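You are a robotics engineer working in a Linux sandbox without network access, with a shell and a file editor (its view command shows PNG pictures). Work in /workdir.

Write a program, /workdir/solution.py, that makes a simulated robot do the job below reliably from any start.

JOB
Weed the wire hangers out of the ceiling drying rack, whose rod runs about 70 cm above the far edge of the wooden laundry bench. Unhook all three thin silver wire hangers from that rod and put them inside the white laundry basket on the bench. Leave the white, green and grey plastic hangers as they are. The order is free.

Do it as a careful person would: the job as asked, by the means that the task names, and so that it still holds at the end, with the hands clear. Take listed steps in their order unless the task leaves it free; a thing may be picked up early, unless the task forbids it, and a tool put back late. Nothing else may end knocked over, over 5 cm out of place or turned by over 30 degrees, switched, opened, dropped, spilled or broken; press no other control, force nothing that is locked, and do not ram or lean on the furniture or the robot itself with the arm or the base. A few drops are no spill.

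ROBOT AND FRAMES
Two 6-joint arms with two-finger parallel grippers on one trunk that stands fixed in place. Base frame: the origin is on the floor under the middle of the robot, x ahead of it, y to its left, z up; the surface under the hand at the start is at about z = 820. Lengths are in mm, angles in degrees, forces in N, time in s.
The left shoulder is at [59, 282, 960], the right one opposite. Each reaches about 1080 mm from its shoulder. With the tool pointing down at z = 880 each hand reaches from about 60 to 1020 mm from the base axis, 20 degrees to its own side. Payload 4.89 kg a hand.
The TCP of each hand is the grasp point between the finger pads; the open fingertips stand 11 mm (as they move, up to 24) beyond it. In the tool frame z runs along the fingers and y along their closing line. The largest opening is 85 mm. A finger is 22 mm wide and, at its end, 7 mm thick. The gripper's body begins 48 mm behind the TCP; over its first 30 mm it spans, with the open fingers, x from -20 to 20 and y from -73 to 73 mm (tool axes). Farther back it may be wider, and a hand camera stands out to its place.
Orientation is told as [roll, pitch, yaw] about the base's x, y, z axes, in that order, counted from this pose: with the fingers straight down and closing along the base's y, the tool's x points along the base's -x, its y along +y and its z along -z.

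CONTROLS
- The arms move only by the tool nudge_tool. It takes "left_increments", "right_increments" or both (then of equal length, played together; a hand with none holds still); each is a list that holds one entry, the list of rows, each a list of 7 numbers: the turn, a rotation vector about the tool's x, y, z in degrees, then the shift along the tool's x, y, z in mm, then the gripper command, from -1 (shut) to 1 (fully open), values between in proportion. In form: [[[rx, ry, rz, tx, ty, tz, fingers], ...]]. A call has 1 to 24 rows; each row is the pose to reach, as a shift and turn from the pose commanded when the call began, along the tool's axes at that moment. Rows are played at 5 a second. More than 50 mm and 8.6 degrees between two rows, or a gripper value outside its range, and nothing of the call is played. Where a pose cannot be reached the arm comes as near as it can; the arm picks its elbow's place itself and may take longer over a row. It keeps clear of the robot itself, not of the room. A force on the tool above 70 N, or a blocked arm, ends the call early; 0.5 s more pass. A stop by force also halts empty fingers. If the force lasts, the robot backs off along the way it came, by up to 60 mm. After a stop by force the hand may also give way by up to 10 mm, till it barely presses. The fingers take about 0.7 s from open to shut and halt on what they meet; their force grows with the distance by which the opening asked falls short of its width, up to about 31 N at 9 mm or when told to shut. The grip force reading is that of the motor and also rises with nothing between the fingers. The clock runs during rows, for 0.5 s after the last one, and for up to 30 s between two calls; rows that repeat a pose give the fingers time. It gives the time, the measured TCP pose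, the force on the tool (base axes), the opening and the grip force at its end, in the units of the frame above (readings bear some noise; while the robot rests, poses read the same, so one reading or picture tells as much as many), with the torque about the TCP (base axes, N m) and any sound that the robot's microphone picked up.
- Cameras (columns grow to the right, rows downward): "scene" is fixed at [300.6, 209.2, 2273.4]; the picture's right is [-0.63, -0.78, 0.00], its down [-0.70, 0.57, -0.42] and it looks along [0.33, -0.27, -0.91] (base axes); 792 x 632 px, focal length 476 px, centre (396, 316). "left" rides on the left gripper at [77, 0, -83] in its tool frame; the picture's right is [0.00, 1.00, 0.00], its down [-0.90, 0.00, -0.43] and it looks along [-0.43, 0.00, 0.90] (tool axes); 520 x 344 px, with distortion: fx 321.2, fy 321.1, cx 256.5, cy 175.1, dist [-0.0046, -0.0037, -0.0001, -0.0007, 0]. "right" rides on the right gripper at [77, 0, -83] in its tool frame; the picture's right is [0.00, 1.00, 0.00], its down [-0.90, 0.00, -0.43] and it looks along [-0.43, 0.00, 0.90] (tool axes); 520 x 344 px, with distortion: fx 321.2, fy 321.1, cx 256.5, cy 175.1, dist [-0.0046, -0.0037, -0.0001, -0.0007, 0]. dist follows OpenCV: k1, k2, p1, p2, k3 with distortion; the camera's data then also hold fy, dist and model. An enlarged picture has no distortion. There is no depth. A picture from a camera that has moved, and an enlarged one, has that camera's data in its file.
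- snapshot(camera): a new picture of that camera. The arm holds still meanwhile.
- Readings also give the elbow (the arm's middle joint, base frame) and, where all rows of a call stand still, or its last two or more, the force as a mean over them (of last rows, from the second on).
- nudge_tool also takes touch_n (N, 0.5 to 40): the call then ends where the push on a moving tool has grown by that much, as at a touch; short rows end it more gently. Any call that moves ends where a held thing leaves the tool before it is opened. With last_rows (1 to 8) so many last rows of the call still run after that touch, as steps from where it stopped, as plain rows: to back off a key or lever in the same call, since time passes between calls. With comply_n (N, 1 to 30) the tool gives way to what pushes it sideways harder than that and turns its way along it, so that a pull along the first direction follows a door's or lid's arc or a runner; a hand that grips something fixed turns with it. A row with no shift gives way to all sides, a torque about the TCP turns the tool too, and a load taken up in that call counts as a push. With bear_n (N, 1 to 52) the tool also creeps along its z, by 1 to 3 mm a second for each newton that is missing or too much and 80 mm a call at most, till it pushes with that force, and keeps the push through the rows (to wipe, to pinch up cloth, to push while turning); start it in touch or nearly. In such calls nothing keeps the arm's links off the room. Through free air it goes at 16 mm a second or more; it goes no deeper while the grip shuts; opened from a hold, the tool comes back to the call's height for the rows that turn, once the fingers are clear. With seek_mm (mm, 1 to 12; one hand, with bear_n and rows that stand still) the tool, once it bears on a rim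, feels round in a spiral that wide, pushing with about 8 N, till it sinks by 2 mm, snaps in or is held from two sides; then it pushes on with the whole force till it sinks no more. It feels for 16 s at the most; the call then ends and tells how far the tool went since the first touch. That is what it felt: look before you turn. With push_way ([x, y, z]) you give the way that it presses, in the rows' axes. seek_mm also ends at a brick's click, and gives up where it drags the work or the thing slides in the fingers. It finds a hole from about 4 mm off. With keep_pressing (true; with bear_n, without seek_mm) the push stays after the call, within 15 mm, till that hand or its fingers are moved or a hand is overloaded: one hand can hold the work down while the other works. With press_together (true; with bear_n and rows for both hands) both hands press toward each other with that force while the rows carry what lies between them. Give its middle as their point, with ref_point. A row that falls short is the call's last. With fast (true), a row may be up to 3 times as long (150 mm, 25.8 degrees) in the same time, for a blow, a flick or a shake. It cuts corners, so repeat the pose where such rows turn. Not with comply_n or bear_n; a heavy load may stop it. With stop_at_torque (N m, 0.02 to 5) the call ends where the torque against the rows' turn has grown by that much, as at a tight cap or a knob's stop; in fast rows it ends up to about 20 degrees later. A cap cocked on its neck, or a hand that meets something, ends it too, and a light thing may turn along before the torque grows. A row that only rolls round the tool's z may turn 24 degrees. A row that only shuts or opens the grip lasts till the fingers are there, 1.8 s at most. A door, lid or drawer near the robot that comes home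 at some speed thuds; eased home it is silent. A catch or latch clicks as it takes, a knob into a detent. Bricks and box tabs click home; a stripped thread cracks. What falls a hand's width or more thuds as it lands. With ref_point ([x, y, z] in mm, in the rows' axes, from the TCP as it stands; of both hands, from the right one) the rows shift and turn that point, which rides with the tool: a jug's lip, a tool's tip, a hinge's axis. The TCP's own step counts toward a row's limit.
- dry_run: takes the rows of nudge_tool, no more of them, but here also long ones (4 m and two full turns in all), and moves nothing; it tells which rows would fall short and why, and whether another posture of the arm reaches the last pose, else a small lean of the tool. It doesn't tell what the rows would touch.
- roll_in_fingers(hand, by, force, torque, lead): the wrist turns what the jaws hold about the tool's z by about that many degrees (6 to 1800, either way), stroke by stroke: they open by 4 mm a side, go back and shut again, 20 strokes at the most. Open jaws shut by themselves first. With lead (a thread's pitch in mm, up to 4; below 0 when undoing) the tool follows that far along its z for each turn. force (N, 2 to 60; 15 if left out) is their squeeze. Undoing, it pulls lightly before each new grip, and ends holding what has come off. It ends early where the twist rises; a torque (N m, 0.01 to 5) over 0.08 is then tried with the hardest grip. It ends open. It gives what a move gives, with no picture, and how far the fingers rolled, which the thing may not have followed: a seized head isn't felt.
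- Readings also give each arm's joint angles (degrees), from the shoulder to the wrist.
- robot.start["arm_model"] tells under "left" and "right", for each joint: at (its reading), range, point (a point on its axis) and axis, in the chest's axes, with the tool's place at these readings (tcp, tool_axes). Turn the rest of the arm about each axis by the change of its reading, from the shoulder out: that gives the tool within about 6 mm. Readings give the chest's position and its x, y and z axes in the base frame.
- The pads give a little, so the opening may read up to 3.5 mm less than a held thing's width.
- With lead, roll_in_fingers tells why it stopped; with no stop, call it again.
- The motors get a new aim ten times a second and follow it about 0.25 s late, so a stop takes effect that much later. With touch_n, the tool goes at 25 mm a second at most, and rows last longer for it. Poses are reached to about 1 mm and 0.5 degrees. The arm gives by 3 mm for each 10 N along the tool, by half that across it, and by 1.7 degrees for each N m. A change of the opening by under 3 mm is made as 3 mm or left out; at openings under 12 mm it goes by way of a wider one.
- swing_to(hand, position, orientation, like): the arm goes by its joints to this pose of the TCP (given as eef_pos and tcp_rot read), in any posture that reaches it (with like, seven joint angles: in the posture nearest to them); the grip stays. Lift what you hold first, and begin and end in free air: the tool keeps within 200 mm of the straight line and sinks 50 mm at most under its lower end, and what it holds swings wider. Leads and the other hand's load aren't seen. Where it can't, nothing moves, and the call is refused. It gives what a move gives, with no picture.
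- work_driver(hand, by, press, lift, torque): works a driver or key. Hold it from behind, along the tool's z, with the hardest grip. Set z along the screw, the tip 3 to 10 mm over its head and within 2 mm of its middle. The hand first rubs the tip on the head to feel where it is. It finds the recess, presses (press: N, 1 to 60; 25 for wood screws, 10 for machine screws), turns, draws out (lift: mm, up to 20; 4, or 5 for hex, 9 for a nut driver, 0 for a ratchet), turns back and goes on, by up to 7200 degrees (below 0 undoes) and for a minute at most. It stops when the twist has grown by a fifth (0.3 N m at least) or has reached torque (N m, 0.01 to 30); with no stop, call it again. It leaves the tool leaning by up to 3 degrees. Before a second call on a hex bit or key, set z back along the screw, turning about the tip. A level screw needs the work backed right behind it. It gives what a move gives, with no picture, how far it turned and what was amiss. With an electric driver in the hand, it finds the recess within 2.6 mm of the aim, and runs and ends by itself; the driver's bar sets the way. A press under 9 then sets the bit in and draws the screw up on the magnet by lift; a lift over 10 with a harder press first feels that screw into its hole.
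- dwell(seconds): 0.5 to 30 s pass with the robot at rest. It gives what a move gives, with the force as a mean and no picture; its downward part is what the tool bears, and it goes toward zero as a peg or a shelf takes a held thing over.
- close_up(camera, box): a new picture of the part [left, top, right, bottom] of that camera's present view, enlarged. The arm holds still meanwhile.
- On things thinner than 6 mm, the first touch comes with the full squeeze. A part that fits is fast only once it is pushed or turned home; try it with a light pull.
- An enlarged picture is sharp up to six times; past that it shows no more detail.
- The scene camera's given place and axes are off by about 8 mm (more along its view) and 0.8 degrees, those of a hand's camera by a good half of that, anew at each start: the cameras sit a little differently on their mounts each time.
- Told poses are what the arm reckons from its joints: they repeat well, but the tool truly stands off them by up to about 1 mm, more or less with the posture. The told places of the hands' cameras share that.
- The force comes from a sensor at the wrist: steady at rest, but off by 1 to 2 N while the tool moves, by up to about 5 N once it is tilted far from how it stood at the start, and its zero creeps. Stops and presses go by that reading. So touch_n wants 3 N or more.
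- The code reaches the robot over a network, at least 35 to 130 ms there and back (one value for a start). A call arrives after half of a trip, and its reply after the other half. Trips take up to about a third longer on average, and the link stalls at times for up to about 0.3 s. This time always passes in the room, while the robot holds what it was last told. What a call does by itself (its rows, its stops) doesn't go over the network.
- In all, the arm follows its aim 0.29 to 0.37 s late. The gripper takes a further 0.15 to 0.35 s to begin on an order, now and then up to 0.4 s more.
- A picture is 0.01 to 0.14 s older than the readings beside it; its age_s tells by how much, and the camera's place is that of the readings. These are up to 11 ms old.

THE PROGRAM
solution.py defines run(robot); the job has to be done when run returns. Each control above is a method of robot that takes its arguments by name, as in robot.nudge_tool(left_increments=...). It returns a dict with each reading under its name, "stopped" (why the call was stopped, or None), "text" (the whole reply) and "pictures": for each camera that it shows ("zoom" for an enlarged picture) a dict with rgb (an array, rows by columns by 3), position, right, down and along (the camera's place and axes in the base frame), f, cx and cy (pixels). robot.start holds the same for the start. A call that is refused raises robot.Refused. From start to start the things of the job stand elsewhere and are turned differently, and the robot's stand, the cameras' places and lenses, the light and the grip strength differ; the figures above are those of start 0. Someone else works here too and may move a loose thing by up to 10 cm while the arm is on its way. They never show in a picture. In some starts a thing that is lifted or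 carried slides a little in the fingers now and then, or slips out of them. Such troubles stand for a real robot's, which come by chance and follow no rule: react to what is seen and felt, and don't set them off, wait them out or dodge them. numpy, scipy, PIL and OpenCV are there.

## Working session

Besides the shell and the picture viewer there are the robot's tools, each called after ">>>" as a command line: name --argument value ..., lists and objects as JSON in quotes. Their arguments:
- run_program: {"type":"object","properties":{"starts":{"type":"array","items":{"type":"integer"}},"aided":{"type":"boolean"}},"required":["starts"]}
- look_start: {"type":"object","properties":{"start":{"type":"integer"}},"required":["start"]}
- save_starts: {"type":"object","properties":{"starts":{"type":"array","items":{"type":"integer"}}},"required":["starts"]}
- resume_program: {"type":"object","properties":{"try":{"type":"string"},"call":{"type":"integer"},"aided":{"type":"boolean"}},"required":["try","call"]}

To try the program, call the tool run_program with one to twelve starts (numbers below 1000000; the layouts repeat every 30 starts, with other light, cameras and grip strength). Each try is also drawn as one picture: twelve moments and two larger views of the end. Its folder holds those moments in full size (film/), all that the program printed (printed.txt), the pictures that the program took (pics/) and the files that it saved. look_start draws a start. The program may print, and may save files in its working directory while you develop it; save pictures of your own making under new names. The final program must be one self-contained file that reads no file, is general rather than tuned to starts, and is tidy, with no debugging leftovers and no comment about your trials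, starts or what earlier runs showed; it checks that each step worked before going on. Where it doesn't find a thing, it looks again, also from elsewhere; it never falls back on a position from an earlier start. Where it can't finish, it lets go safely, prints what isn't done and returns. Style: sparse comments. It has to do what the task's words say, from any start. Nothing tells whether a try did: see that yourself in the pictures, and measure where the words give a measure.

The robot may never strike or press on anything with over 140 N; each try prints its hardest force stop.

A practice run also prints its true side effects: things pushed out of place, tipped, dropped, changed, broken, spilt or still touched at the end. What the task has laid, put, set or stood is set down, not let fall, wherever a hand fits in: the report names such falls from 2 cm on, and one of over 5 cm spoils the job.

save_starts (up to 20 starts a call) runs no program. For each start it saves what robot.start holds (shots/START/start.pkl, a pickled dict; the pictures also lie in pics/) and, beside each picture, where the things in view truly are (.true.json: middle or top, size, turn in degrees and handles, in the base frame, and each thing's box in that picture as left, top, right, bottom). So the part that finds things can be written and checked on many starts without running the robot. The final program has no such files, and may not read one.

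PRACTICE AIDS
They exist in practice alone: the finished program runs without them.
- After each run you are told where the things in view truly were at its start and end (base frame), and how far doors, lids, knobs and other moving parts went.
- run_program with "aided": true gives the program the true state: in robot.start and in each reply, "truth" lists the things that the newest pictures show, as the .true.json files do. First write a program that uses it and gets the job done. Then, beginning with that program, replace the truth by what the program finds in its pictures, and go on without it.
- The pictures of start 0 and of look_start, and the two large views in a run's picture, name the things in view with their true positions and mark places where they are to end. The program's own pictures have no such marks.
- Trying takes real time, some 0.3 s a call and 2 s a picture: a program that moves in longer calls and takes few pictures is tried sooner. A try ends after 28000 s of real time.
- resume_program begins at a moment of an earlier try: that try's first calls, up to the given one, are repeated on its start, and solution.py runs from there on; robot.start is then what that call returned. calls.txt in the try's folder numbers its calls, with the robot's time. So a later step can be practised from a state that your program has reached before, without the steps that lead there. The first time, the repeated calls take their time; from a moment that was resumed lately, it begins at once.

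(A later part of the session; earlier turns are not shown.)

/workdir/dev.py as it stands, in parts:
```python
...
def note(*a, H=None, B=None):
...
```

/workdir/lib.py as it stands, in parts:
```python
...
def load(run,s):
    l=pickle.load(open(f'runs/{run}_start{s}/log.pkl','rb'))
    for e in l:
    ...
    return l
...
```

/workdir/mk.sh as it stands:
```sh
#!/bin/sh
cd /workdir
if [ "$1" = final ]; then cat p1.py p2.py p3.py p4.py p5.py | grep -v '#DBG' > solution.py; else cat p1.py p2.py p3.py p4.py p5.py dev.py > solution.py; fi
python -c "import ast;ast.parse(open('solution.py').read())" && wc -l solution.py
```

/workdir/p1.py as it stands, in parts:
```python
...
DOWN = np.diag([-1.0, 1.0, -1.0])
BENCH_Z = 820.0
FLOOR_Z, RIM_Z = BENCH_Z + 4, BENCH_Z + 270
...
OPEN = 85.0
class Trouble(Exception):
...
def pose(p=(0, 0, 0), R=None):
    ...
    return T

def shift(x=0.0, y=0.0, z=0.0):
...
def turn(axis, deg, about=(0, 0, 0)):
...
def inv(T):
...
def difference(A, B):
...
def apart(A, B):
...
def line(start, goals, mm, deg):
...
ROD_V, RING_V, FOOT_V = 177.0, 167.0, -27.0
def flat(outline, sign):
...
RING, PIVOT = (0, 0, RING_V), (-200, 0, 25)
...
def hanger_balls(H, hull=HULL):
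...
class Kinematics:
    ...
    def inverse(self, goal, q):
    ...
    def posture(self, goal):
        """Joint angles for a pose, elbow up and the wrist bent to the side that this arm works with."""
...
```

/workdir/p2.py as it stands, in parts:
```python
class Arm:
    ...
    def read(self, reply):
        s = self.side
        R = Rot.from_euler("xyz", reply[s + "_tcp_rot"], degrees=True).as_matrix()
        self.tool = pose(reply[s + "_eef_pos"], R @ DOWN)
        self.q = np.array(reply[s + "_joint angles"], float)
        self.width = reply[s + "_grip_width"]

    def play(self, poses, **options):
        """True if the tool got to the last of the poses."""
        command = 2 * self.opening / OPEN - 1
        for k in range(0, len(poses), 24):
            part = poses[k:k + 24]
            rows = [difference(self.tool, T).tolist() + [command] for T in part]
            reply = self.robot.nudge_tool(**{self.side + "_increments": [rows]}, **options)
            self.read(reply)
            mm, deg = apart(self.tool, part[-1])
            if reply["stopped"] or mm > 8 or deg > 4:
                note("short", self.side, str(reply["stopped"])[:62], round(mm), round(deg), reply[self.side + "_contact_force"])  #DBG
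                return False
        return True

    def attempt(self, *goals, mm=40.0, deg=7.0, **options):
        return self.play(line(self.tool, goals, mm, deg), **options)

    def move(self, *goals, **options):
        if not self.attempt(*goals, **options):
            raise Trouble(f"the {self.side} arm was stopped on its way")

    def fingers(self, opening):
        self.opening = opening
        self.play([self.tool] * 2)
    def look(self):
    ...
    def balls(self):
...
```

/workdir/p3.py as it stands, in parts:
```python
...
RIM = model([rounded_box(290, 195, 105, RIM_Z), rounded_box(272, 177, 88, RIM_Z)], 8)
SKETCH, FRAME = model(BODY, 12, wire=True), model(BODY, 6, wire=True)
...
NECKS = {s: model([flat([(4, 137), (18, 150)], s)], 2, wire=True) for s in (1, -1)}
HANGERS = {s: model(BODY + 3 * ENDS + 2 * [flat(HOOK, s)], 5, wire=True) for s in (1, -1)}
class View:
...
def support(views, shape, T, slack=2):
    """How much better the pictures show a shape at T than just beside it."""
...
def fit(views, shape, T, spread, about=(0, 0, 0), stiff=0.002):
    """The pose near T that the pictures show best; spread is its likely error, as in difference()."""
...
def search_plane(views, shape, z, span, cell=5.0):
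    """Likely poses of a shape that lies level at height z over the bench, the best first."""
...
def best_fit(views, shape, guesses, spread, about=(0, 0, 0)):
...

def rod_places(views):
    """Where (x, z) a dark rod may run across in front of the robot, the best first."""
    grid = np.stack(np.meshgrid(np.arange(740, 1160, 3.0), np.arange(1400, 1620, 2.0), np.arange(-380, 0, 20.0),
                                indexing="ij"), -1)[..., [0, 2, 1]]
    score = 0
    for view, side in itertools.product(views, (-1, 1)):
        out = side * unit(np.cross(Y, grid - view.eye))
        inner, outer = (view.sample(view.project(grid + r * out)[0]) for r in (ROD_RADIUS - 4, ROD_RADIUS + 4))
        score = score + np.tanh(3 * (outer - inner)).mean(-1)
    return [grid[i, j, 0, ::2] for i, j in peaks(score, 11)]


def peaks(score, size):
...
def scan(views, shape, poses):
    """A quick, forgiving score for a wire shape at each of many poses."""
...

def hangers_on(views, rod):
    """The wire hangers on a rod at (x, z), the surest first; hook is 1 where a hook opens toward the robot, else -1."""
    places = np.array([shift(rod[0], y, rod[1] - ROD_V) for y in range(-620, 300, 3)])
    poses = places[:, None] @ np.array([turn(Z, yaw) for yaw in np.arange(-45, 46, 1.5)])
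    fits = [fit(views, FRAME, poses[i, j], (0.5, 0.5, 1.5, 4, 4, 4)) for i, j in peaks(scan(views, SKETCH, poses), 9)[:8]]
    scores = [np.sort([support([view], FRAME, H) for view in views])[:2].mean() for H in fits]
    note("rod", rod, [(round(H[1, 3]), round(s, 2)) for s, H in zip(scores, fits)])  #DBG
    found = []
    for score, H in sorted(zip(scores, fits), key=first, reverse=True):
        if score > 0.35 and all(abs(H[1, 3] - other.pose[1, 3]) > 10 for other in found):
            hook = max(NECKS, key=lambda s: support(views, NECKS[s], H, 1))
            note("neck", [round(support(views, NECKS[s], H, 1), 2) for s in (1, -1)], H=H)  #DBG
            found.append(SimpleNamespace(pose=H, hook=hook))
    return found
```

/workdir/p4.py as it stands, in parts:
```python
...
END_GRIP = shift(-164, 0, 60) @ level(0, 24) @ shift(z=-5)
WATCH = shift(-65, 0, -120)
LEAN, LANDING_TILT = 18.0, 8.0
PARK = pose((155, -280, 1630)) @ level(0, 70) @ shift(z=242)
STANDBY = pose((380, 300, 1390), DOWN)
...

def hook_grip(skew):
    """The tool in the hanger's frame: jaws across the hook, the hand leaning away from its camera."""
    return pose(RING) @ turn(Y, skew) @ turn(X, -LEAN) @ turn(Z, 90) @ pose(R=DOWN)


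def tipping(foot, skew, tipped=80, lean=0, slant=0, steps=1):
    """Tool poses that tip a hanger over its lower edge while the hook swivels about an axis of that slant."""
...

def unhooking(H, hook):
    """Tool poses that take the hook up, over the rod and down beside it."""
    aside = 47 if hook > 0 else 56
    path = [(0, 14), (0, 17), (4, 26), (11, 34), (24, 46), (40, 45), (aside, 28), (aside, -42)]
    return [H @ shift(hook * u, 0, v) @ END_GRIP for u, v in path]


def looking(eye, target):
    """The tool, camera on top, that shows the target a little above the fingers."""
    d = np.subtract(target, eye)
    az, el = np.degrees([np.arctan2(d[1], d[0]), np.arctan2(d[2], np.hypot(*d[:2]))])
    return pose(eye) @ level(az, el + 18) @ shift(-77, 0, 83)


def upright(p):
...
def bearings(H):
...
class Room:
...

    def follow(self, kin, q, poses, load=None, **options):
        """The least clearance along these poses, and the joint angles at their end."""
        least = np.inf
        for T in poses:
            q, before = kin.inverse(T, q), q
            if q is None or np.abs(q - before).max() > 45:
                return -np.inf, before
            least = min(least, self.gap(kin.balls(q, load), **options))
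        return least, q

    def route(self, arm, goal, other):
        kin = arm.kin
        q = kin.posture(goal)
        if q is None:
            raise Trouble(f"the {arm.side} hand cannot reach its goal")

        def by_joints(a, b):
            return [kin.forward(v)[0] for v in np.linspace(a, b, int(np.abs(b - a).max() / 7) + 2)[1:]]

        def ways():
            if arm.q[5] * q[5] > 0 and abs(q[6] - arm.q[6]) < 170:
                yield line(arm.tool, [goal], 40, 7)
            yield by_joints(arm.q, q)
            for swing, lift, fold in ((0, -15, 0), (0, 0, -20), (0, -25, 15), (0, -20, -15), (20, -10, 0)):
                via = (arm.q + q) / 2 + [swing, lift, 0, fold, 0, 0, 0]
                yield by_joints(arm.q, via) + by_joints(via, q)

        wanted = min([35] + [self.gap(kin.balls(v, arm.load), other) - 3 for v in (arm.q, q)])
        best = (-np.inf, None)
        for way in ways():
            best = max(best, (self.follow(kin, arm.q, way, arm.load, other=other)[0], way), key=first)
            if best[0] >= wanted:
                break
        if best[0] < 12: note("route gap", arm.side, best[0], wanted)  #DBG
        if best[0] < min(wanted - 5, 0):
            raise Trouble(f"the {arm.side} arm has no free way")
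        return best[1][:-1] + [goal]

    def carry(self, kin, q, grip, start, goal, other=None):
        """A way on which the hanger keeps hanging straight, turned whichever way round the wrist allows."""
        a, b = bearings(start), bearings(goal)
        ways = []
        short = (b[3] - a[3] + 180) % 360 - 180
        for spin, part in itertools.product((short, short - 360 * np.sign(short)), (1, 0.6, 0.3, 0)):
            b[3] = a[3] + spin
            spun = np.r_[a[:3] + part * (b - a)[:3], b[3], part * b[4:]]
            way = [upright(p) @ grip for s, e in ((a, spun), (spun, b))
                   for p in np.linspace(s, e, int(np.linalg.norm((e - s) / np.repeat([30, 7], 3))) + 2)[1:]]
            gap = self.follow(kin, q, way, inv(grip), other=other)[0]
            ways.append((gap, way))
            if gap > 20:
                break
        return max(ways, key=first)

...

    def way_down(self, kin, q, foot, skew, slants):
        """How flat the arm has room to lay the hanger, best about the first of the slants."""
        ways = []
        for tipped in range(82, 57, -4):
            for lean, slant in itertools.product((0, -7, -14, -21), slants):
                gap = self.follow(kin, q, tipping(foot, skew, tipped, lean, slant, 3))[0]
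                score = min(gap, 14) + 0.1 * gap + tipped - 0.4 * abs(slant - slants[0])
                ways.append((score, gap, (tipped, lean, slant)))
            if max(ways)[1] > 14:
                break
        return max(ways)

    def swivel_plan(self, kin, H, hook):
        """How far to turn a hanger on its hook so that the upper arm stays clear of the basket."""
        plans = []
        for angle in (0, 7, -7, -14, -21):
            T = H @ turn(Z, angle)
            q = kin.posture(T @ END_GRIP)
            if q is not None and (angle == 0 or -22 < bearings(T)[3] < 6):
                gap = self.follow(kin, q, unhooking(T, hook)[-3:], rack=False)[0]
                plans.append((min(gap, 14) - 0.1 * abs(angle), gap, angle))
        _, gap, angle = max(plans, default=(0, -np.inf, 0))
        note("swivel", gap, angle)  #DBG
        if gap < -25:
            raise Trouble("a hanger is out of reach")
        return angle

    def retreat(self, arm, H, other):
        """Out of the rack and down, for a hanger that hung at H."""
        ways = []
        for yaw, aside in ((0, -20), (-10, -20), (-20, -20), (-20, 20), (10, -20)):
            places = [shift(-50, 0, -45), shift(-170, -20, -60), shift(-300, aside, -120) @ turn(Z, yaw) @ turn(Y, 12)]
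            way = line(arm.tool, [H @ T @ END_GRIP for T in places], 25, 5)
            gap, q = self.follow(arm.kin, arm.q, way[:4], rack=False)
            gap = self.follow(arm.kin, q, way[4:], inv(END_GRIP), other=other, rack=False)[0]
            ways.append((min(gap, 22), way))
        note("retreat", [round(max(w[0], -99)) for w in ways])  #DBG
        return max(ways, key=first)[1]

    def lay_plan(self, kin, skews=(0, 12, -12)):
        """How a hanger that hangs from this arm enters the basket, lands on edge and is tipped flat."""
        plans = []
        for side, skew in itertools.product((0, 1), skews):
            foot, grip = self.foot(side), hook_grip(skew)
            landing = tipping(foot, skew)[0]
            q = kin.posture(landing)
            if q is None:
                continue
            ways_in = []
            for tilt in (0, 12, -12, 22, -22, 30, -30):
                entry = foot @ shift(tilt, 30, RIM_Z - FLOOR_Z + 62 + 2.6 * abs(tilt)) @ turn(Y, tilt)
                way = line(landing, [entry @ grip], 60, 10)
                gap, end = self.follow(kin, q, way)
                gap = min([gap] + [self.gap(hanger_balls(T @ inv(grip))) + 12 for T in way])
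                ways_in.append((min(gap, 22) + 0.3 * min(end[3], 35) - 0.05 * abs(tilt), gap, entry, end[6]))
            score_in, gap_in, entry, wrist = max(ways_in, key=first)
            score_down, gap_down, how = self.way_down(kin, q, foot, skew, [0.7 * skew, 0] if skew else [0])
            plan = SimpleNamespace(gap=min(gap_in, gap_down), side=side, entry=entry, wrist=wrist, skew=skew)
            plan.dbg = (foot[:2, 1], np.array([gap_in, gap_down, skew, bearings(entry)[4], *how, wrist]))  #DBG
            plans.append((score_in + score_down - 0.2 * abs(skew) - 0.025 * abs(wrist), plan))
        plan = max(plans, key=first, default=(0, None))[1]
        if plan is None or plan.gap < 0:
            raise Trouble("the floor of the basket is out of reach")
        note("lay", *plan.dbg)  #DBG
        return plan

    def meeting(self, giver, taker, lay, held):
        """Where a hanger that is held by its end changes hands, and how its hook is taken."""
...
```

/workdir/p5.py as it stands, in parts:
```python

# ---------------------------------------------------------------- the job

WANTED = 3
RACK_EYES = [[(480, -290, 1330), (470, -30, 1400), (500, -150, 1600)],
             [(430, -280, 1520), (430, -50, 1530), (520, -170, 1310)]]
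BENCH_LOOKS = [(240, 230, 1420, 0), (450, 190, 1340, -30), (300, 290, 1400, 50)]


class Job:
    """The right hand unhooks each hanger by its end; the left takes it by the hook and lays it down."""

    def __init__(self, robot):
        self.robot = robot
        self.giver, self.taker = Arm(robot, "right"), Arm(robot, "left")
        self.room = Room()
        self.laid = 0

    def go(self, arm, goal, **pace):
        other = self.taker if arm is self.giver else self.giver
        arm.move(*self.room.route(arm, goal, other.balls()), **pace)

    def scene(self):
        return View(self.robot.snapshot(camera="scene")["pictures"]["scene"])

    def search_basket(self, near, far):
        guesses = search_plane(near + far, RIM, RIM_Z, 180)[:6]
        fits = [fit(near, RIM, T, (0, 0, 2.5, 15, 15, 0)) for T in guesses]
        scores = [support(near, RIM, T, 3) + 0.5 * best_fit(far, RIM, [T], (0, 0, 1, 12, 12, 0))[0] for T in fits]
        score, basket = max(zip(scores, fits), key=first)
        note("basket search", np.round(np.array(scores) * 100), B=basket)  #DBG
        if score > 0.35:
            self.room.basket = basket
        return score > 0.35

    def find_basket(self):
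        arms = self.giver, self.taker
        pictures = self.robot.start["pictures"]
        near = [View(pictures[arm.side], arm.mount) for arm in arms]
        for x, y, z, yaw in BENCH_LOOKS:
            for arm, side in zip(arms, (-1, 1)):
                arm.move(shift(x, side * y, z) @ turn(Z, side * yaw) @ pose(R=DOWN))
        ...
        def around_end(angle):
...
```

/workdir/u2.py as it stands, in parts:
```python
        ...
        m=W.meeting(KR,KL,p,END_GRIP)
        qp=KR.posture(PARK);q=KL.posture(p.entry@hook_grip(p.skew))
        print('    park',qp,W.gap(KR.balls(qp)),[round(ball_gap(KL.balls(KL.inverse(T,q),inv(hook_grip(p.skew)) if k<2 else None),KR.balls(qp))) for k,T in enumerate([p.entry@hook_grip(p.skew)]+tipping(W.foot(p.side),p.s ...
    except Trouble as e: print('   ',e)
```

View /workdir/o.png

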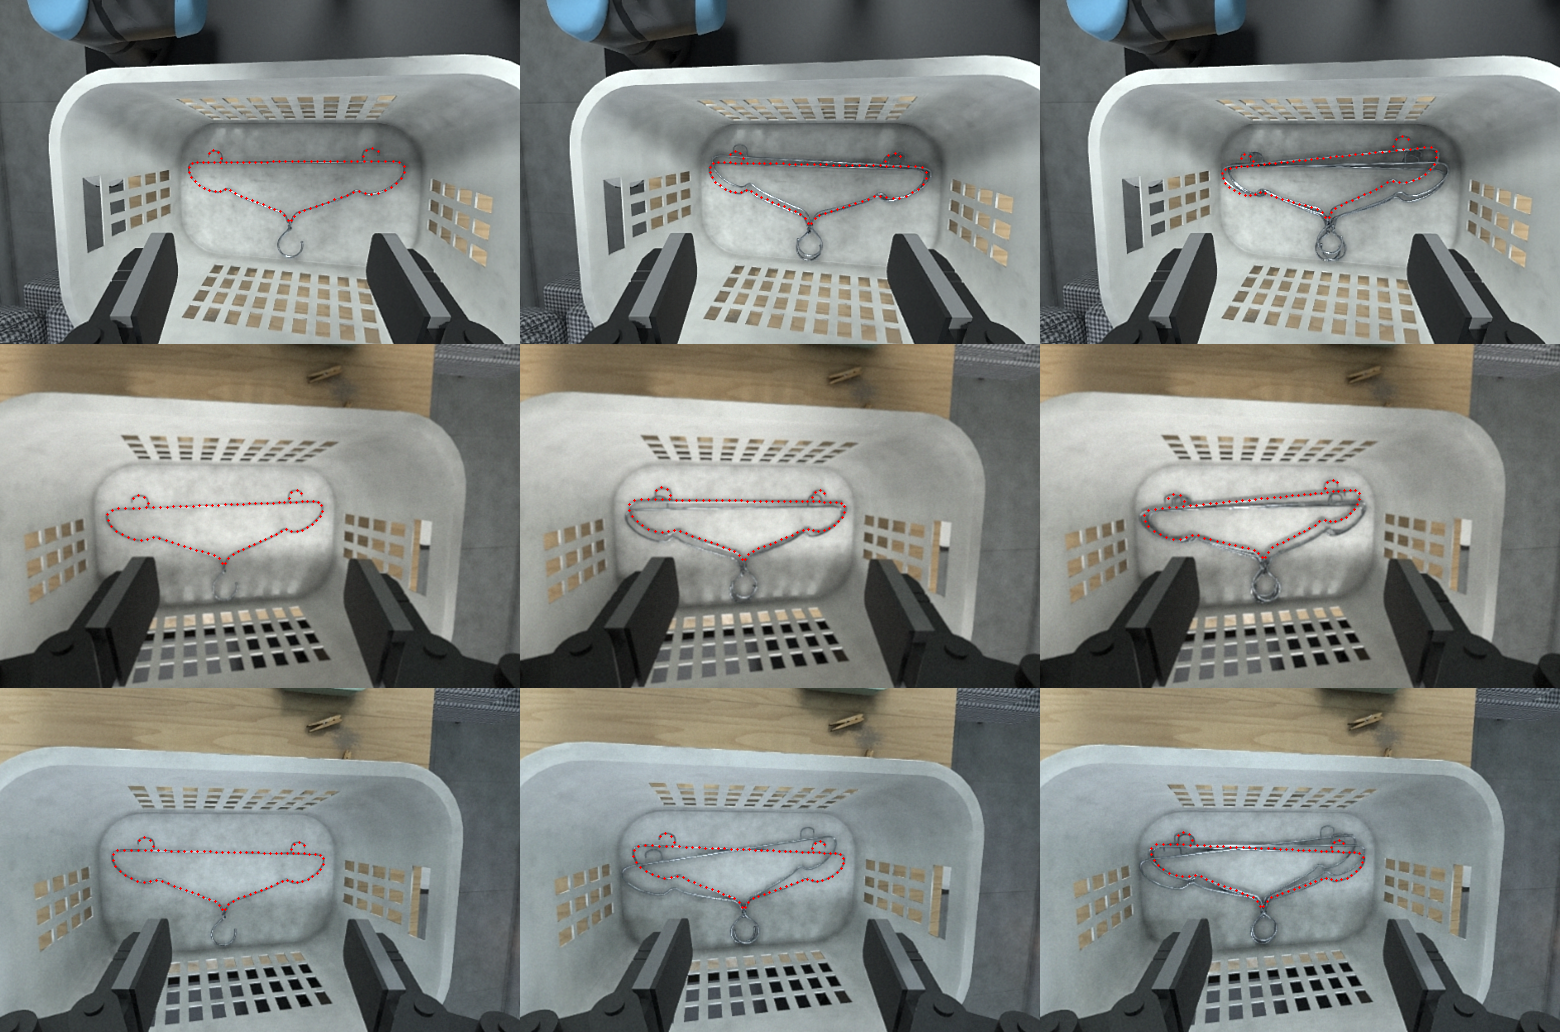

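```bash
cd /workdir && mkdir -p old/v4 && cp p?.py dev.py old/v4/ && python - <<'E'
import re
def sub(f,a,b,n=1):
    s=open(f).read(); assert s.count(a)>=1,(f,a); open(f,'w').write(s.replace(a,b) if n==0 else s.replace(a,b,n))
def between(f,a,b,new):
    s=open(f).read(); i=s.index(a); j=s.index(b,i) if b else len(s); open(f,'w').write(s[:i]+new+s[j:])

between('p2.py','    def play(','    def attempt(','''    def play(self, poses, **options):
        """True if the tool got to the last of the poses."""
        command = 2 * self.opening / OPEN - 1
        for k in range(0, len(poses), 24):
            part = poses[k:k + 24]
            rows = [difference(self.tool, T).tolist() + [command] for T in part]
            reply = self.robot.nudge_tool(**{self.side + "_increments": [rows]}, **options)
            self.read(reply)
            if not reply["stopped"] and apart(self.tool, part[-1])[0] > 3:
                before = apart(self.tool, part[-1])  #DBG
                self.rest()
                note("settle", self.side, np.array(before), np.array(apart(self.tool, part[-1])), self.q, [l for l in reply["text"].split("\\n") if "row" in l])  #DBG
            mm, deg = apart(self.tool, part[-1])
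            if reply["stopped"] or mm > 15 or deg > 5:
                note("short", self.side, str(reply["stopped"])[:62], round(mm), round(deg), reply[self.side + "_contact_force"])  #DBG
                return False
        return True

    def rest(self):
        self.read(self.robot.dwell(seconds=0.8))

''')
sub('p2.py','''        self.width = reply[s + "_grip_width"]
''','''        self.width = reply[s + "_grip_width"]
        if self.width < 1.5:
            self.load = None
''')

between('p3.py','def hangers_on(',None,'''def hangers_on(views, rod):
    """The wire hangers on a rod at (x, z), the surest first; hook is 1 where a hook opens toward the robot, else -1."""
    places = np.array([shift(rod[0], y, rod[1] - ROD_V) for y in range(-620, 300, 3)])
    poses = places[:, None] @ np.array([turn(Z, yaw) for yaw in np.arange(-45, 46, 1.5)])
    guesses = [poses[i, j] for i, j in peaks(scan(views, SKETCH, poses), 9)[:8]]
    fits = [fit(views, FRAME, H, (0.5, 0.5, 1.5, 4, 4, 4)) for H in guesses]
    scores = [np.sort([support([view], FRAME, H) for view in views])[:2 * len(views) // 3].mean() for H in fits]
    note("rod", rod, [(round(H[1, 3]), round(s, 2)) for s, H in zip(scores, fits)])  #DBG
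    found = []
    for score, H in sorted(zip(scores, fits), key=first, reverse=True):
        if score > 0.35 and all(abs(H[1, 3] - other.pose[1, 3]) > 10 for other in found):
            vote = sum(s * support([view], NECKS[s], H, 1) for view in views for s in NECKS)
            note("neck", round(vote, 2), H=H)  #DBG
            found.append(SimpleNamespace(pose=H, hook=1 if vote > 0 else -1, sure=abs(vote) > 0.8))
    return found
''')

sub('p4.py','def hook_grip(skew):','def hook_grip(skew=0.0):')
between('p4.py','def unhooking(','def looking(','''def unhooking(H, hook):
    """Tool poses that take the hook up, over the rod, down beside it and away."""
    aside = 47 if hook > 0 else 56
    path = [(0, 0), (0, 14), (0, 17), (4, 26), (11, 34), (24, 46), (40, 45), (aside, 28), (aside, -42)]
    return [H @ shift(hook * u, 0, v) @ END_GRIP for u, v in path] + [H @ shift(-65, 0, -45) @ END_GRIP]


''')
between('p4.py','    def carry(','    def way_down(','''    def carry(self, kin, q, start, goal, other=None):
        """A way on which the hanger keeps hanging straight, turned whichever way round the wrist allows."""
        grip, a, b = hook_grip(), bearings(start), bearings(goal)
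        short = (b[3] - a[3] + 180) % 360 - 180
        ways = []
        for spin, sink, part in itertools.product((short, short - 360 * np.sign(short)), (0, 35), (1, 0.6, 0.3, 0)):
            b[3] = a[3] + spin
            low = np.r_[a[:3] - sink * Z, a[3], 0, 0] if sink else a
            spun = np.r_[low[:3] + part * (b - low)[:3], b[3], part * b[4:]]
            way = [upright(p) @ grip for s, e in ((a, low), (low, spun), (spun, b))
                   for p in np.linspace(s, e, int(np.linalg.norm((e - s) / np.repeat([30, 7], 3))) + 2)[1:]]
            gap = self.follow(kin, q, way, inv(grip), other=other, bent=16)[0]
            ways.append((gap, way))
            if gap > 20:
                break
        return max(ways, key=first)

''')
between('p4.py','    def follow(','    def route(','''    def follow(self, kin, q, poses, load=None, bent=0, **options):
        """The least clearance along these poses, with the elbow that far bent, and the joint angles at their end."""
        least = np.inf
        for T in poses:
            q, before = kin.inverse(T, q), q
            if q is None or q[3] < bent or np.abs(q - before).max() > 45:
                return -np.inf, before
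            least = min(least, self.gap(kin.balls(q, load), **options))
        return least, q

''')
sub('p4.py','unhooking(T, hook)[-3:]','unhooking(T, hook)[-4:]')
between('p4.py','    def retreat(',None,'''    def retreat(self, arm, H, other):
        """Out of the rack and down, for a hanger that hung at H."""
        ways = []
        for yaw, aside in ((0, -20), (-10, -20), (-20, -20), (-20, 20), (10, -20)):
            places = [shift(-170, -20, -60), shift(-300, aside, -120) @ turn(Z, yaw) @ turn(Y, 12)]
            way = line(arm.tool, [H @ T @ END_GRIP for T in places], 25, 5)
            gap = self.follow(arm.kin, arm.q, way[1:], inv(END_GRIP), other=other, rack=False)[0]
            ways.append((min(gap, 22), way))
        note("retreat", [round(max(w[0], -99)) for w in ways])  #DBG
        return max(ways, key=first)[1]

    def lay_plan(self, kin):
        """How a hanger that hangs from this arm enters the basket, lands on edge and is tipped flat."""
        plans, grip = [], hook_grip()
        for side, along in itertools.product((0, 180), (0, 20, -20)):
            spot = turn(Z, side) @ shift(along, -102 + 0.5 * abs(along), FLOOR_Z)
            foot = self.basket @ spot
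            landing = tipping(foot, 0)[0]
            q = kin.posture(landing)
            if q is None:
                continue
            ways_in = []
            for tilt in (0, 12, -12, 22, -22, 30, -30):
                entry = foot @ shift(tilt, 30, RIM_Z - FLOOR_Z + 62 + 2.6 * abs(tilt)) @ turn(Y, tilt)
                way = line(landing, [HOVER @ landing, entry @ grip], 60, 10)
                gap, end = self.follow(kin, q, way)
                gap = min([gap] + [self.gap(hanger_balls(T @ inv(grip))) + 12 for T in way])
                ways_in.append((min(gap, 22) + 0.3 * min(end[3], 35) - 0.05 * abs(tilt), gap, entry, end[6]))
            score_in, gap_in, entry, wrist = max(ways_in, key=first)
            score_down, gap_down, _ = self.way_down(kin, q, foot, 0, [0])
            if min(gap_in, gap_down) > 0:
                score = score_in + score_down - 0.2 * abs(along) - 0.025 * abs(wrist)
                plans.append((score, SimpleNamespace(spot=spot, entry=entry, wrist=wrist)))
                plans[-1][1].dbg = (foot[:2, 1], np.array([gap_in, gap_down, along, bearings(entry)[4], *_, wrist]))  #DBG
        if not plans:
            raise Trouble("the floor of the basket is out of reach")
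        note("lay", *max(plans, key=first)[1].dbg)  #DBG
        return max(plans, key=first)[1]

    def meeting(self, giver, taker, lay, held):
        """Where a hanger that is held by its end changes hands."""
        plans = []
        for place in itertools.product((380, 430, 480), (10, 80, 150, 220), (1215, 1260), (30, 45, 60, 75), (12, 22, 32)):
            H = upright((*place, 0))
            give, take = H @ held, H @ hook_grip()
            qg, qt = giver.posture(give), taker.posture(take @ WATCH)
            if qg is None or qt is None or qg[5] > -30 or abs(qt[6]) > 150:
                continue
            gap, q = self.follow(taker, qt, [take @ WATCH, take], other=giver.balls(qg))
            gap = min(gap, self.gap(giver.balls(qg, inv(held))), self.follow(giver, qg, [give @ shift(z=-110)])[0])
            if gap > 5:
                cost = 0.05 * abs(q[6] - lay.wrist) + 0.2 * place[4] + 0.01 * place[1]
                plans.append((min(gap, 35) + 0.3 * min(qt[3], 35) - cost, H, q))
        for wanted, (_, H, q) in itertools.product((15, 0), sorted(plans, key=first, reverse=True)[:25]):
            if self.carry(taker, q, H, lay.entry)[0] > wanted:
                note("meeting", bearings(H), round(_), q)  #DBG
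                return H
        raise Trouble("the hands have no place to meet")
''')
sub('p4.py','WATCH = shift(-65, 0, -120)\n','WATCH, HOVER = shift(-65, 0, -120), shift(z=38)\n')

open('p5.py','w').write('''

# ---------------------------------------------------------------- the job

WANTED, SETBACKS = 3, 8
RACK_EYES = [[(500, -150, 1590), (470, -30, 1400), (480, -290, 1330)],
             [(440, -330, 1530), (440, -30, 1540), (520, -170, 1310)]]
BENCH_LOOKS = [(240, 230, 1420, 0), (450, 190, 1340, -30), (300, 290, 1400, 50)]
AJAR = 28.0


class Job:
    """The right hand unhooks each hanger by its end; the left takes it by the hook and lays it down."""

    def __init__(self, robot):
        self.robot = robot
        self.giver, self.taker = Arm(robot, "right"), Arm(robot, "left")
        self.room = Room()
        self.hook = self.lay = self.meeting = None
        self.laid = 0

    def other(self, arm):
        return (self.taker if arm is self.giver else self.giver).balls()

    def go(self, arm, goal, **pace):
        arm.move(*self.room.route(arm, goal, self.other(arm)), **pace)

    def find_basket(self):
        arms = self.giver, self.taker
        near = [View(self.robot.start["pictures"][arm.side], arm.mount) for arm in arms]
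        for x, y, z, yaw in BENCH_LOOKS:
            for arm, side in zip(arms, (-1, 1)):
                arm.move(shift(x, side * y, z) @ turn(Z, side * yaw) @ pose(R=DOWN))
                near.append(arm.look())
            far = [View(self.robot.snapshot(camera="scene")["pictures"]["scene"])]
            fits = baskets_in(near, search_plane(near + far, RIM, RIM_Z, 180))
            scores = [support(near, RIM, T, 3) + 0.5 * best_fit(far, RIM, [T], (0, 0, 1, 12, 12, 0))[0] for T in fits]
            note("basket search", np.round(np.array(scores) * 100), B=fits[np.argmax(scores)])  #DBG
            if max(scores) > 0.35:
                self.room.basket = fits[np.argmax(scores)]
                return
        raise Trouble("the basket was not found")

    def basket_moved(self, view):
        before = self.room.basket
        guesses = [T for T in search_plane([view], RIM, RIM_Z, 180) if apart(before, T)[0] < 120]
        fits = baskets_in([view], [before] + guesses)
        scores = [support([view], RIM, T, 3) + 0.04 * (k == 0) for k, T in enumerate(fits)]
        note("basket check", np.round(np.array(scores) * 100), B=fits[np.argmax(scores)])  #DBG
        if max(scores) > 0.2:
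            self.room.basket = fits[np.argmax(scores)]
        mm, deg = apart(before, self.room.basket)
        return mm > 15 or deg > 4

    def survey(self):
        """The rightmost wire hanger on the rod."""
        room, missing = self.room, WANTED - self.laid
        views, found = [], []
        for eyes in RACK_EYES:
            for eye in eyes:
                self.go(self.giver, looking(eye, (900, -210, 1410)))
                views.append(self.giver.look())
            for rod in rod_places(views)[:4] if room.rod is None else [room.rod]:
                found = max(hangers_on(views, rod)[:missing], found, key=len)
                if len(found) == missing:
                    break
            found.sort(key=lambda hanger: hanger.pose[1, 3])
            if len(found) == missing and found[0].sure:
                break
        if not found:
            raise Trouble("no wire hanger was found on the rod")
        room.rod = np.mean([hanger.pose[[0, 2], 3] for hanger in found], axis=0) + (0, ROD_V)
        return found[0]

    def grasp(self, hanger, swivel):
        """Take the near end, after swivelling the hanger between the half-open fingers if need be."""
        arm = self.giver
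        way = [around_end(hanger.pose, angle, swivel) for angle in np.linspace(0, swivel, abs(swivel) // 2 + 1)]
        hanger.pose = hanger.pose @ turn(Z, swivel)
        arm.opening = AJAR
        arm.move(way[0] @ shift(z=-50), mm=20)
        arm.move(*way, hanger.pose @ END_GRIP, mm=12)
        arm.fingers(0)
        arm.look(); note("grip", arm.width, H=hanger.pose)  #DBG
        if not 1.5 < arm.width < 6:
            raise Trouble("the right hand missed a hanger")

    def unhook(self, hanger):
        arm = self.giver
        way = line(arm.tool, unhooking(hanger.pose, hanger.hook), 5, 5)
        if not arm.play(way, touch_n=6):
            reached = int(np.argmin([apart(arm.tool, T)[0] for T in way]))
            arm.move(*way[reached::-1])
            raise Trouble("a hanger did not come off the rod")
        arm.load, self.hook = inv(END_GRIP), hanger.hook
        arm.move(*self.room.retreat(arm, hanger.pose, self.other(arm)))

    def fetch(self):
        giver, taker, room = self.giver, self.taker, self.room
        giver.opening = taker.opening = OPEN
        self.go(taker, STANDBY)
        hanger = self.survey()
        self.lay = room.lay_plan(taker.kin)
        self.meeting = room.meeting(giver.kin, taker.kin, self.lay, END_GRIP)
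        swivel = room.swivel_plan(giver.kin, hanger.pose, hanger.hook)
        self.go(taker, self.meeting @ hook_grip() @ WATCH)
        self.go(giver, shift(-115) @ around_end(hanger.pose, 0, swivel))
        score, hanger.pose = best_fit([giver.look()], HANGERS[hanger.hook], [hanger.pose], (0.3, 0, 1, 0, 4, 1))
        note("pre", round(score, 2), H=hanger.pose)  #DBG
        if score < 0.3:
            raise Trouble("a hanger is no longer where it was seen")
        try:
            self.grasp(hanger, swivel)
            self.unhook(hanger)
        finally:
            if giver.load is None:
                giver.fingers(AJAR)
                giver.attempt(giver.tool @ shift(z=-85), shift(-70) @ giver.tool @ shift(z=-85), mm=15)

    def hand_over(self):
        giver, taker, room = self.giver, self.taker, self.room
        shape, grip = HANGERS[self.hook], hook_grip()
        taker.opening = OPEN
        self.go(giver, self.meeting @ inv(giver.load), mm=30, deg=6)
        self.go(taker, self.meeting @ grip @ WATCH)
        views = [taker.look()]
        guesses = [self.meeting @ turn(Y, sag, PIVOT) for sag in range(-6, 31, 6)]
        score, H = best_fit(views, shape, guesses, (1, 3, 1, 5, 3, 5), PIVOT)
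        way = line(taker.tool, [H @ grip @ shift(z=-70), H @ grip], 40, 7)
        gap = room.follow(taker.kin, taker.q, way, other=giver.kin.balls(giver.q))[0]
        note("meet", round(score, 2), round(max(gap, -99)), difference(self.meeting, H), H=H)  #DBG
        if score < 0.25:
            self.meeting = shift(-15, 15) @ self.meeting
            raise Trouble("the hanger in the right hand was not seen")
        if gap < 5:
            giver.load = inv(giver.tool) @ H
            self.meeting = room.meeting(giver.kin, taker.kin, self.lay, inv(giver.load))
            self.go(taker, STANDBY)
            raise Trouble("a hanger has sagged in the right hand")
        for back in (70, 25):
            taker.move(H @ grip @ shift(z=-back), mm=25)
            views.append(taker.look())
            H = fit(views, shape, H, (1, 2, 1, 3, 2, 4), RING)
        note("near", H=H)  #DBG
        taker.move(H @ grip, mm=15)
        taker.fingers(0)
        if not 46 < taker.width < 58:
            taker.fingers(OPEN)
            taker.move(taker.tool @ shift(z=-70))
            raise Trouble("the left hand missed a hook")
        giver.fingers(AJAR)
        giver.load, taker.load = None, inv(grip)
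        giver.move(giver.tool @ shift(z=-110))
        giver.opening = OPEN

    def check_hold(self):
        """See how the hanger has rolled and swung in the left hand; gives the grip's skew and the view."""
        arm = self.taker
        if arm.load is None or arm.width < 44:
            raise Trouble("a hanger has slipped in the left hand")
        view = arm.look()
        guesses = [arm.tool @ arm.load @ turn(Y, roll, RING) for roll in (0, -10, 10)]
        score, H = best_fit([view], HANGERS[self.hook], guesses, (3, 4, 2, 1, 3, 2), RING)
        note("hold", arm.width, round(score, 2), difference(arm.tool @ inv(hook_grip()) @ pose(RING), H @ pose(RING)), H=H)  #DBG
        if score > 0.25:
            arm.load = inv(arm.tool) @ H
        return np.degrees(np.arcsin(arm.load[1, 2])), view

    def bring(self):
        arm, room = self.taker, self.room
        self.go(self.giver, PARK)
        self.check_hold()
        for _ in range(3):
            gap, way = room.carry(arm.kin, arm.q, arm.tool @ inv(hook_grip()), self.lay.entry, self.other(arm))
            note("carry", round(max(gap, -99)), len(way))  #DBG
            if gap < 0:
                raise Trouble("the left arm has no free way to the basket")
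            arm.move(*way)
            skew, view = self.check_hold()
            if not self.basket_moved(view):
                return skew
            self.lay = room.lay_plan(arm.kin)
        raise Trouble("the basket does not stay in its place")

    def land(self, foot, skew):
        """Stand the hanger on the basket's floor; gives the way that tips it flat from there."""
        arm = self.taker
        for _ in range(4):
            slant = 0.7 * skew + 5 * self.hook
            arm.move(HOVER @ tipping(foot, skew)[0], mm=30, deg=5)
            how = self.room.way_down(arm.kin, arm.q, foot, skew, [slant, slant / 2, 0])[2]
            arc = tipping(foot, skew, *how, 24)
            for force in (3, 5):
                arm.attempt(shift(z=-12) @ arc[0], mm=2, touch_n=force)
                rise = arm.tool[2, 3] - arc[0][2, 3]
                if rise < 14:
                    break
            note("down", round(skew), np.array(how), "rise", round(rise))  #DBG
            before, skew = skew, self.check_hold()[0]
            if abs(skew - before) < 3.5:
                break
        return [shift(z=rise * (1 - 0.6 * k / 24)) @ T for k, T in enumerate(arc)]

    def put_away(self):
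        arm = self.taker
        skew = self.bring()
        foot = self.room.basket @ self.lay.spot @ shift(y=5 - 5 * self.laid)
        try:
            arc = self.land(foot, skew)
            arm.attempt(*arc[:12])
            for force in (4, 8):
                reached = int(np.argmin([apart(arm.tool, T)[0] for T in arc]))
                if arm.load is not None and reached < 22:
                    arm.attempt(*arc[reached + 1:], touch_n=force)
            arm.look(); note("flat", round(arm.tool[2, 3] - FLOOR_Z), arm.width, H=foot @ shift(y=6) @ turn(X, -82) @ shift(z=27))  #DBG
            arm.fingers(70)
            arm.load = None
        finally:
            arm.move(arm.tool @ shift(z=-60), self.lay.entry @ hook_grip())
        guesses = [foot @ turn(X, -90) @ shift(0, -2, 33) @ turn(Y, angle, RING) for angle in (-16, -8, 0, 8, 16)]
        score, H = best_fit([arm.look()], FRAME, guesses, (0, 4, 0, 12, 2, 12), RING)
        note("free", round(score, 2), H=H)  #DBG
        if score < 0.25:
            raise Trouble("the hanger that was put in the basket was not seen there")
        self.laid += 1

    def let_go(self, arm):
        """Lower a held hanger till it touches or the arm has no more room, and open."""
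        way, q, top = [], arm.q, arm.tool
        for T in line(top, [shift(z=BENCH_Z + 80 - top[2, 3]) @ top], 5, 5):
            gap, q = self.room.follow(arm.kin, q, [T], other=self.other(arm), rack=False)
            if gap < 5:
                break
            way.append(T)
        arm.play(way, touch_n=4)
        arm.fingers(OPEN)
        arm.load = None
        arm.attempt(arm.tool @ shift(z=-60), touch_n=10)

    def next_step(self):
        if self.room.basket is None:
            return self.find_basket
        if self.taker.load is not None:
            return self.put_away
        return self.fetch if self.giver.load is None else self.hand_over


def run(robot):
    job, setbacks = Job(robot), 0
    while job.laid < WANTED and setbacks < SETBACKS:
        try:
            job.next_step()()
        except (Trouble, robot.Refused) as trouble:
            print(f"Setback: {trouble}.")
            note("!! setback", trouble)  #DBG
            setbacks += 1
            job.giver.rest()
            job.taker.rest()
    for arm in job.giver, job.taker:
        if arm.load is not None:
            job.let_go(arm)
    print(f"{'Done' if job.laid == WANTED else 'Not done'}: {job.laid} of {WANTED} wire hangers were laid in the basket.")
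''')
sub('p4.py','def unhooking(','''def around_end(H, angle, swivel):
    """The fingertips to both sides of the end of a hanger that has gone by `angle` of its swivel."""
    return H @ turn(Z, angle) @ turn(Z, swivel - angle, PIVOT) @ shift(z=-8) @ END_GRIP @ shift(z=-35)


def unhooking(''')
sub('p3.py','def rod_places(','''def baskets_in(views, guesses):
    return [fit(views, RIM, T, (0, 0, 2.5, 15, 15, 0)) for T in guesses[:6]]


def rod_places(''')
sub('u2.py','hook_grip(p.skew)','hook_grip()',0)
sub('u2.py','tipping(W.foot(p.side),p.skew)','tipping(B@p.spot,0)')
sub('u2.py',"        qp=KR","        c=W.carry(KL,KL.posture(m@hook_grip()),m,p.entry);print('    carry',round(c[0]),len(c[1]))\n        qp=KR")
E
timeout 500 python u2.py
```

```text
0 0 0 [530. -51. -12.]
    lay [-0. -1.] [ 27.  23.   0.  12.  82.   0.   0. -63.]
    meeting [ 430.  150. 1215.   45.   12.   -0.] 31 [  4.  -6.   0.  64.  64.  69. 142.]
    carry 15 42
    park [  3. -28.   0.  61.  13. -91.  -3.] 94.59952113593158 [276, 389, 326] 4.2
1 0 0 [ 357. -420.   89.]
    lay [-1.  0.] [  32.   14.   20.   30.   66.    0.    0. -123.]
    meeting [ 380.   10. 1215.   30.   12.    0.] 29 [ 24.   2.   0.  57.  67.  70. 147.]
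    carry 46 61
    park [  4. -28.   0.  61.  13. -91.  -3.] 61.61617811554129 [140, 212, 79] 2.9
3 0 0 [ 380. -149.  -90.]
    lay [1. 0.] [ 47.  16.   0. -12.  82.  -7.   0.  39.]
    meeting [ 480.   80. 1215.   45.   12.   -0.] 37 [ 12.   4.   0.  55.  68.  71. 151.]
    carry 72 24
    park [  3. -28.   0.  61.  13. -91.  -3.] 90.90647289693896 [206, 165, 263] 3.0
5 0 0 [ 356. -250.  -90.]
    lay [-1. -0.] [  47.   17.    0.   22.   82.  -14.    0. -130.]
    meeting [ 430.   80. 1215.   45.   12.   -0.] 28 [ 14.  -2.   0.  61.  69.  71. 152.]
    carry 49 60
    park [  3. -28.   0.  61.  13. -91.  -3.] 60.67873684210531 [199, 225, 94] 4.3
7 0 0 [ 352. -135.   83.]
    lay [ 1. -0.] [ 47.  21.   0. -12.  82.  -7.   0.  32.]
    meeting [ 480.   80. 1215.   45.   12.   -0.] 36 [ 12.   4.   0.  55.  68.  71. 151.]
    carry 69 25
    park [  3. -28.   0.  61.  13. -91.  -3.] 43.66908086567065 [220, 118, 241] 2.3
11 0 0 [ 407. -162.   74.]
    lay [ 1. -0.] [ 47.  24.   0. -30.  82.  -7.   0.   2.]
    meeting [ 480.   80. 1215.   45.   12.   -0.] 35 [ 12.   4.   0.  55.  68.  71. 151.]
    carry 63 26
    park [  3. -28.   0.  61.  13. -91.  -3.] 74.13183129759378 [248, 145, 284] 2.4
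12 0 0 [374. 107. -91.]
    lay [ 1. -0.] [ 47.  34.   0.   0.  82. -14.   0.  25.]
    meeting [ 380.   80. 1215.   45.   12.   -0.] 36 [ 15.  -8.   0.  66.  69.  71. 154.]
    carry 75 22
    park [  4. -28.   0.  61.  13. -91.  -3.] 95.24002139227895 [283, 216, 395] 1.8
15 0 0 [ 336. -110.   92.]
    lay [1. 0.] [ 47.  17.   0.   0.  82. -14.   0.  50.]
    meeting [ 480.   80. 1215.   45.   12.   -0.] 37 [ 12.   4.   0.  55.  68.  70. 151.]
    carry 55 24
    park [  4. -28.   0.  61.  13. -91.  -3.] 55.56874154696891 [178, 130, 238] 1.9
18 0 0 [ 352. -234.   88.]
    lay [-1.  0.] [  47.   21.    0.   12.   82.  -14.    0. -131.]
    meeting [ 430.   80. 1215.   45.   12.   -0.] 28 [ 14.  -2.   0.  61.  69.  71. 152.]
    carry 49 60
    park [  3. -28.   0.  61.  13. -91.  -3.] 51.571837093152254 [158, 225, 94] 3.4
24 0 0 [ 337. -250.  -90.]
    lay [-1. -0.] [  47.   18.    0.   22.   82.  -14.    0. -129.]
    meeting [ 430.   80. 1215.   45.   12.   -0.] 28 [ 14.  -2.   0.  61.  69.  71. 152.]
    carry 49 60
    park [  3. -28.   0.  61.  13. -91.  -3.] 41.66315789473691 [188, 215, 77] 4.2
5 0 -100 [ 356. -350.  -90.]
    lay [-1. -0.] [  47.   15.    0.   30.   74.   -7.    0. -125.]
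    meeting [ 430.   80. 1215.   45.   12.   -0.] 28 [ 14.  -2.   0.  61.  69.  71. 152.]
    carry 47 64
    park [  3. -28.   0.  61.  13. -91.  -3.] 60.67873684210531 [173, 217, 89] 4.1
1 80 0 [ 437. -420.   89.]
    the floor of the basket is out of reach
0 0 -100 [ 530. -151.  -12.]
    lay [-0. -1.] [ 22.  16.   0.  30.  78.   0.   0. -49.]
    meeting [ 430.   80. 1215.   45.   12.   -0.] 32 [ 14.  -2.   0.  61.  69.  71. 152.]
    carry 13 45
    park [  3. -28.   0.  61.  13. -91.  -3.] 94.59952113593158 [140, 320, 302] 11.7
0 80 0 [610. -51. -12.]
    lay [-0. -1.] [ 24.  23.   0.  12.  82.   0.   0. -68.]
    meeting [ 480.  150. 1215.   45.   12.   -0.] 31 [  3.   0.   0.  58.  64.  69. 141.]
    carry 12 44
    park [  3. -28.   0.  61.  13. -91.  -3.] 94.59952113593158 [312, 410, 376] 12.7
12 0 100 [374. 207. -91.]
    lay [ 1. -0.] [ 47.  34.   0.   0.  82. -14.   0.  12.]
    meeting [ 380.   80. 1215.   45.   12.   -0.] 35 [ 15.  -8.   0.  66.  69.  71. 154.]
    carry 75 23
    park [  4. -28.   0.  61.  13. -91.  -3.] 95.24002139227895 [340, 282, 383] 1.6
```

```bash
cd /workdir && ./mk.sh
```

```text
983 solution.py
```

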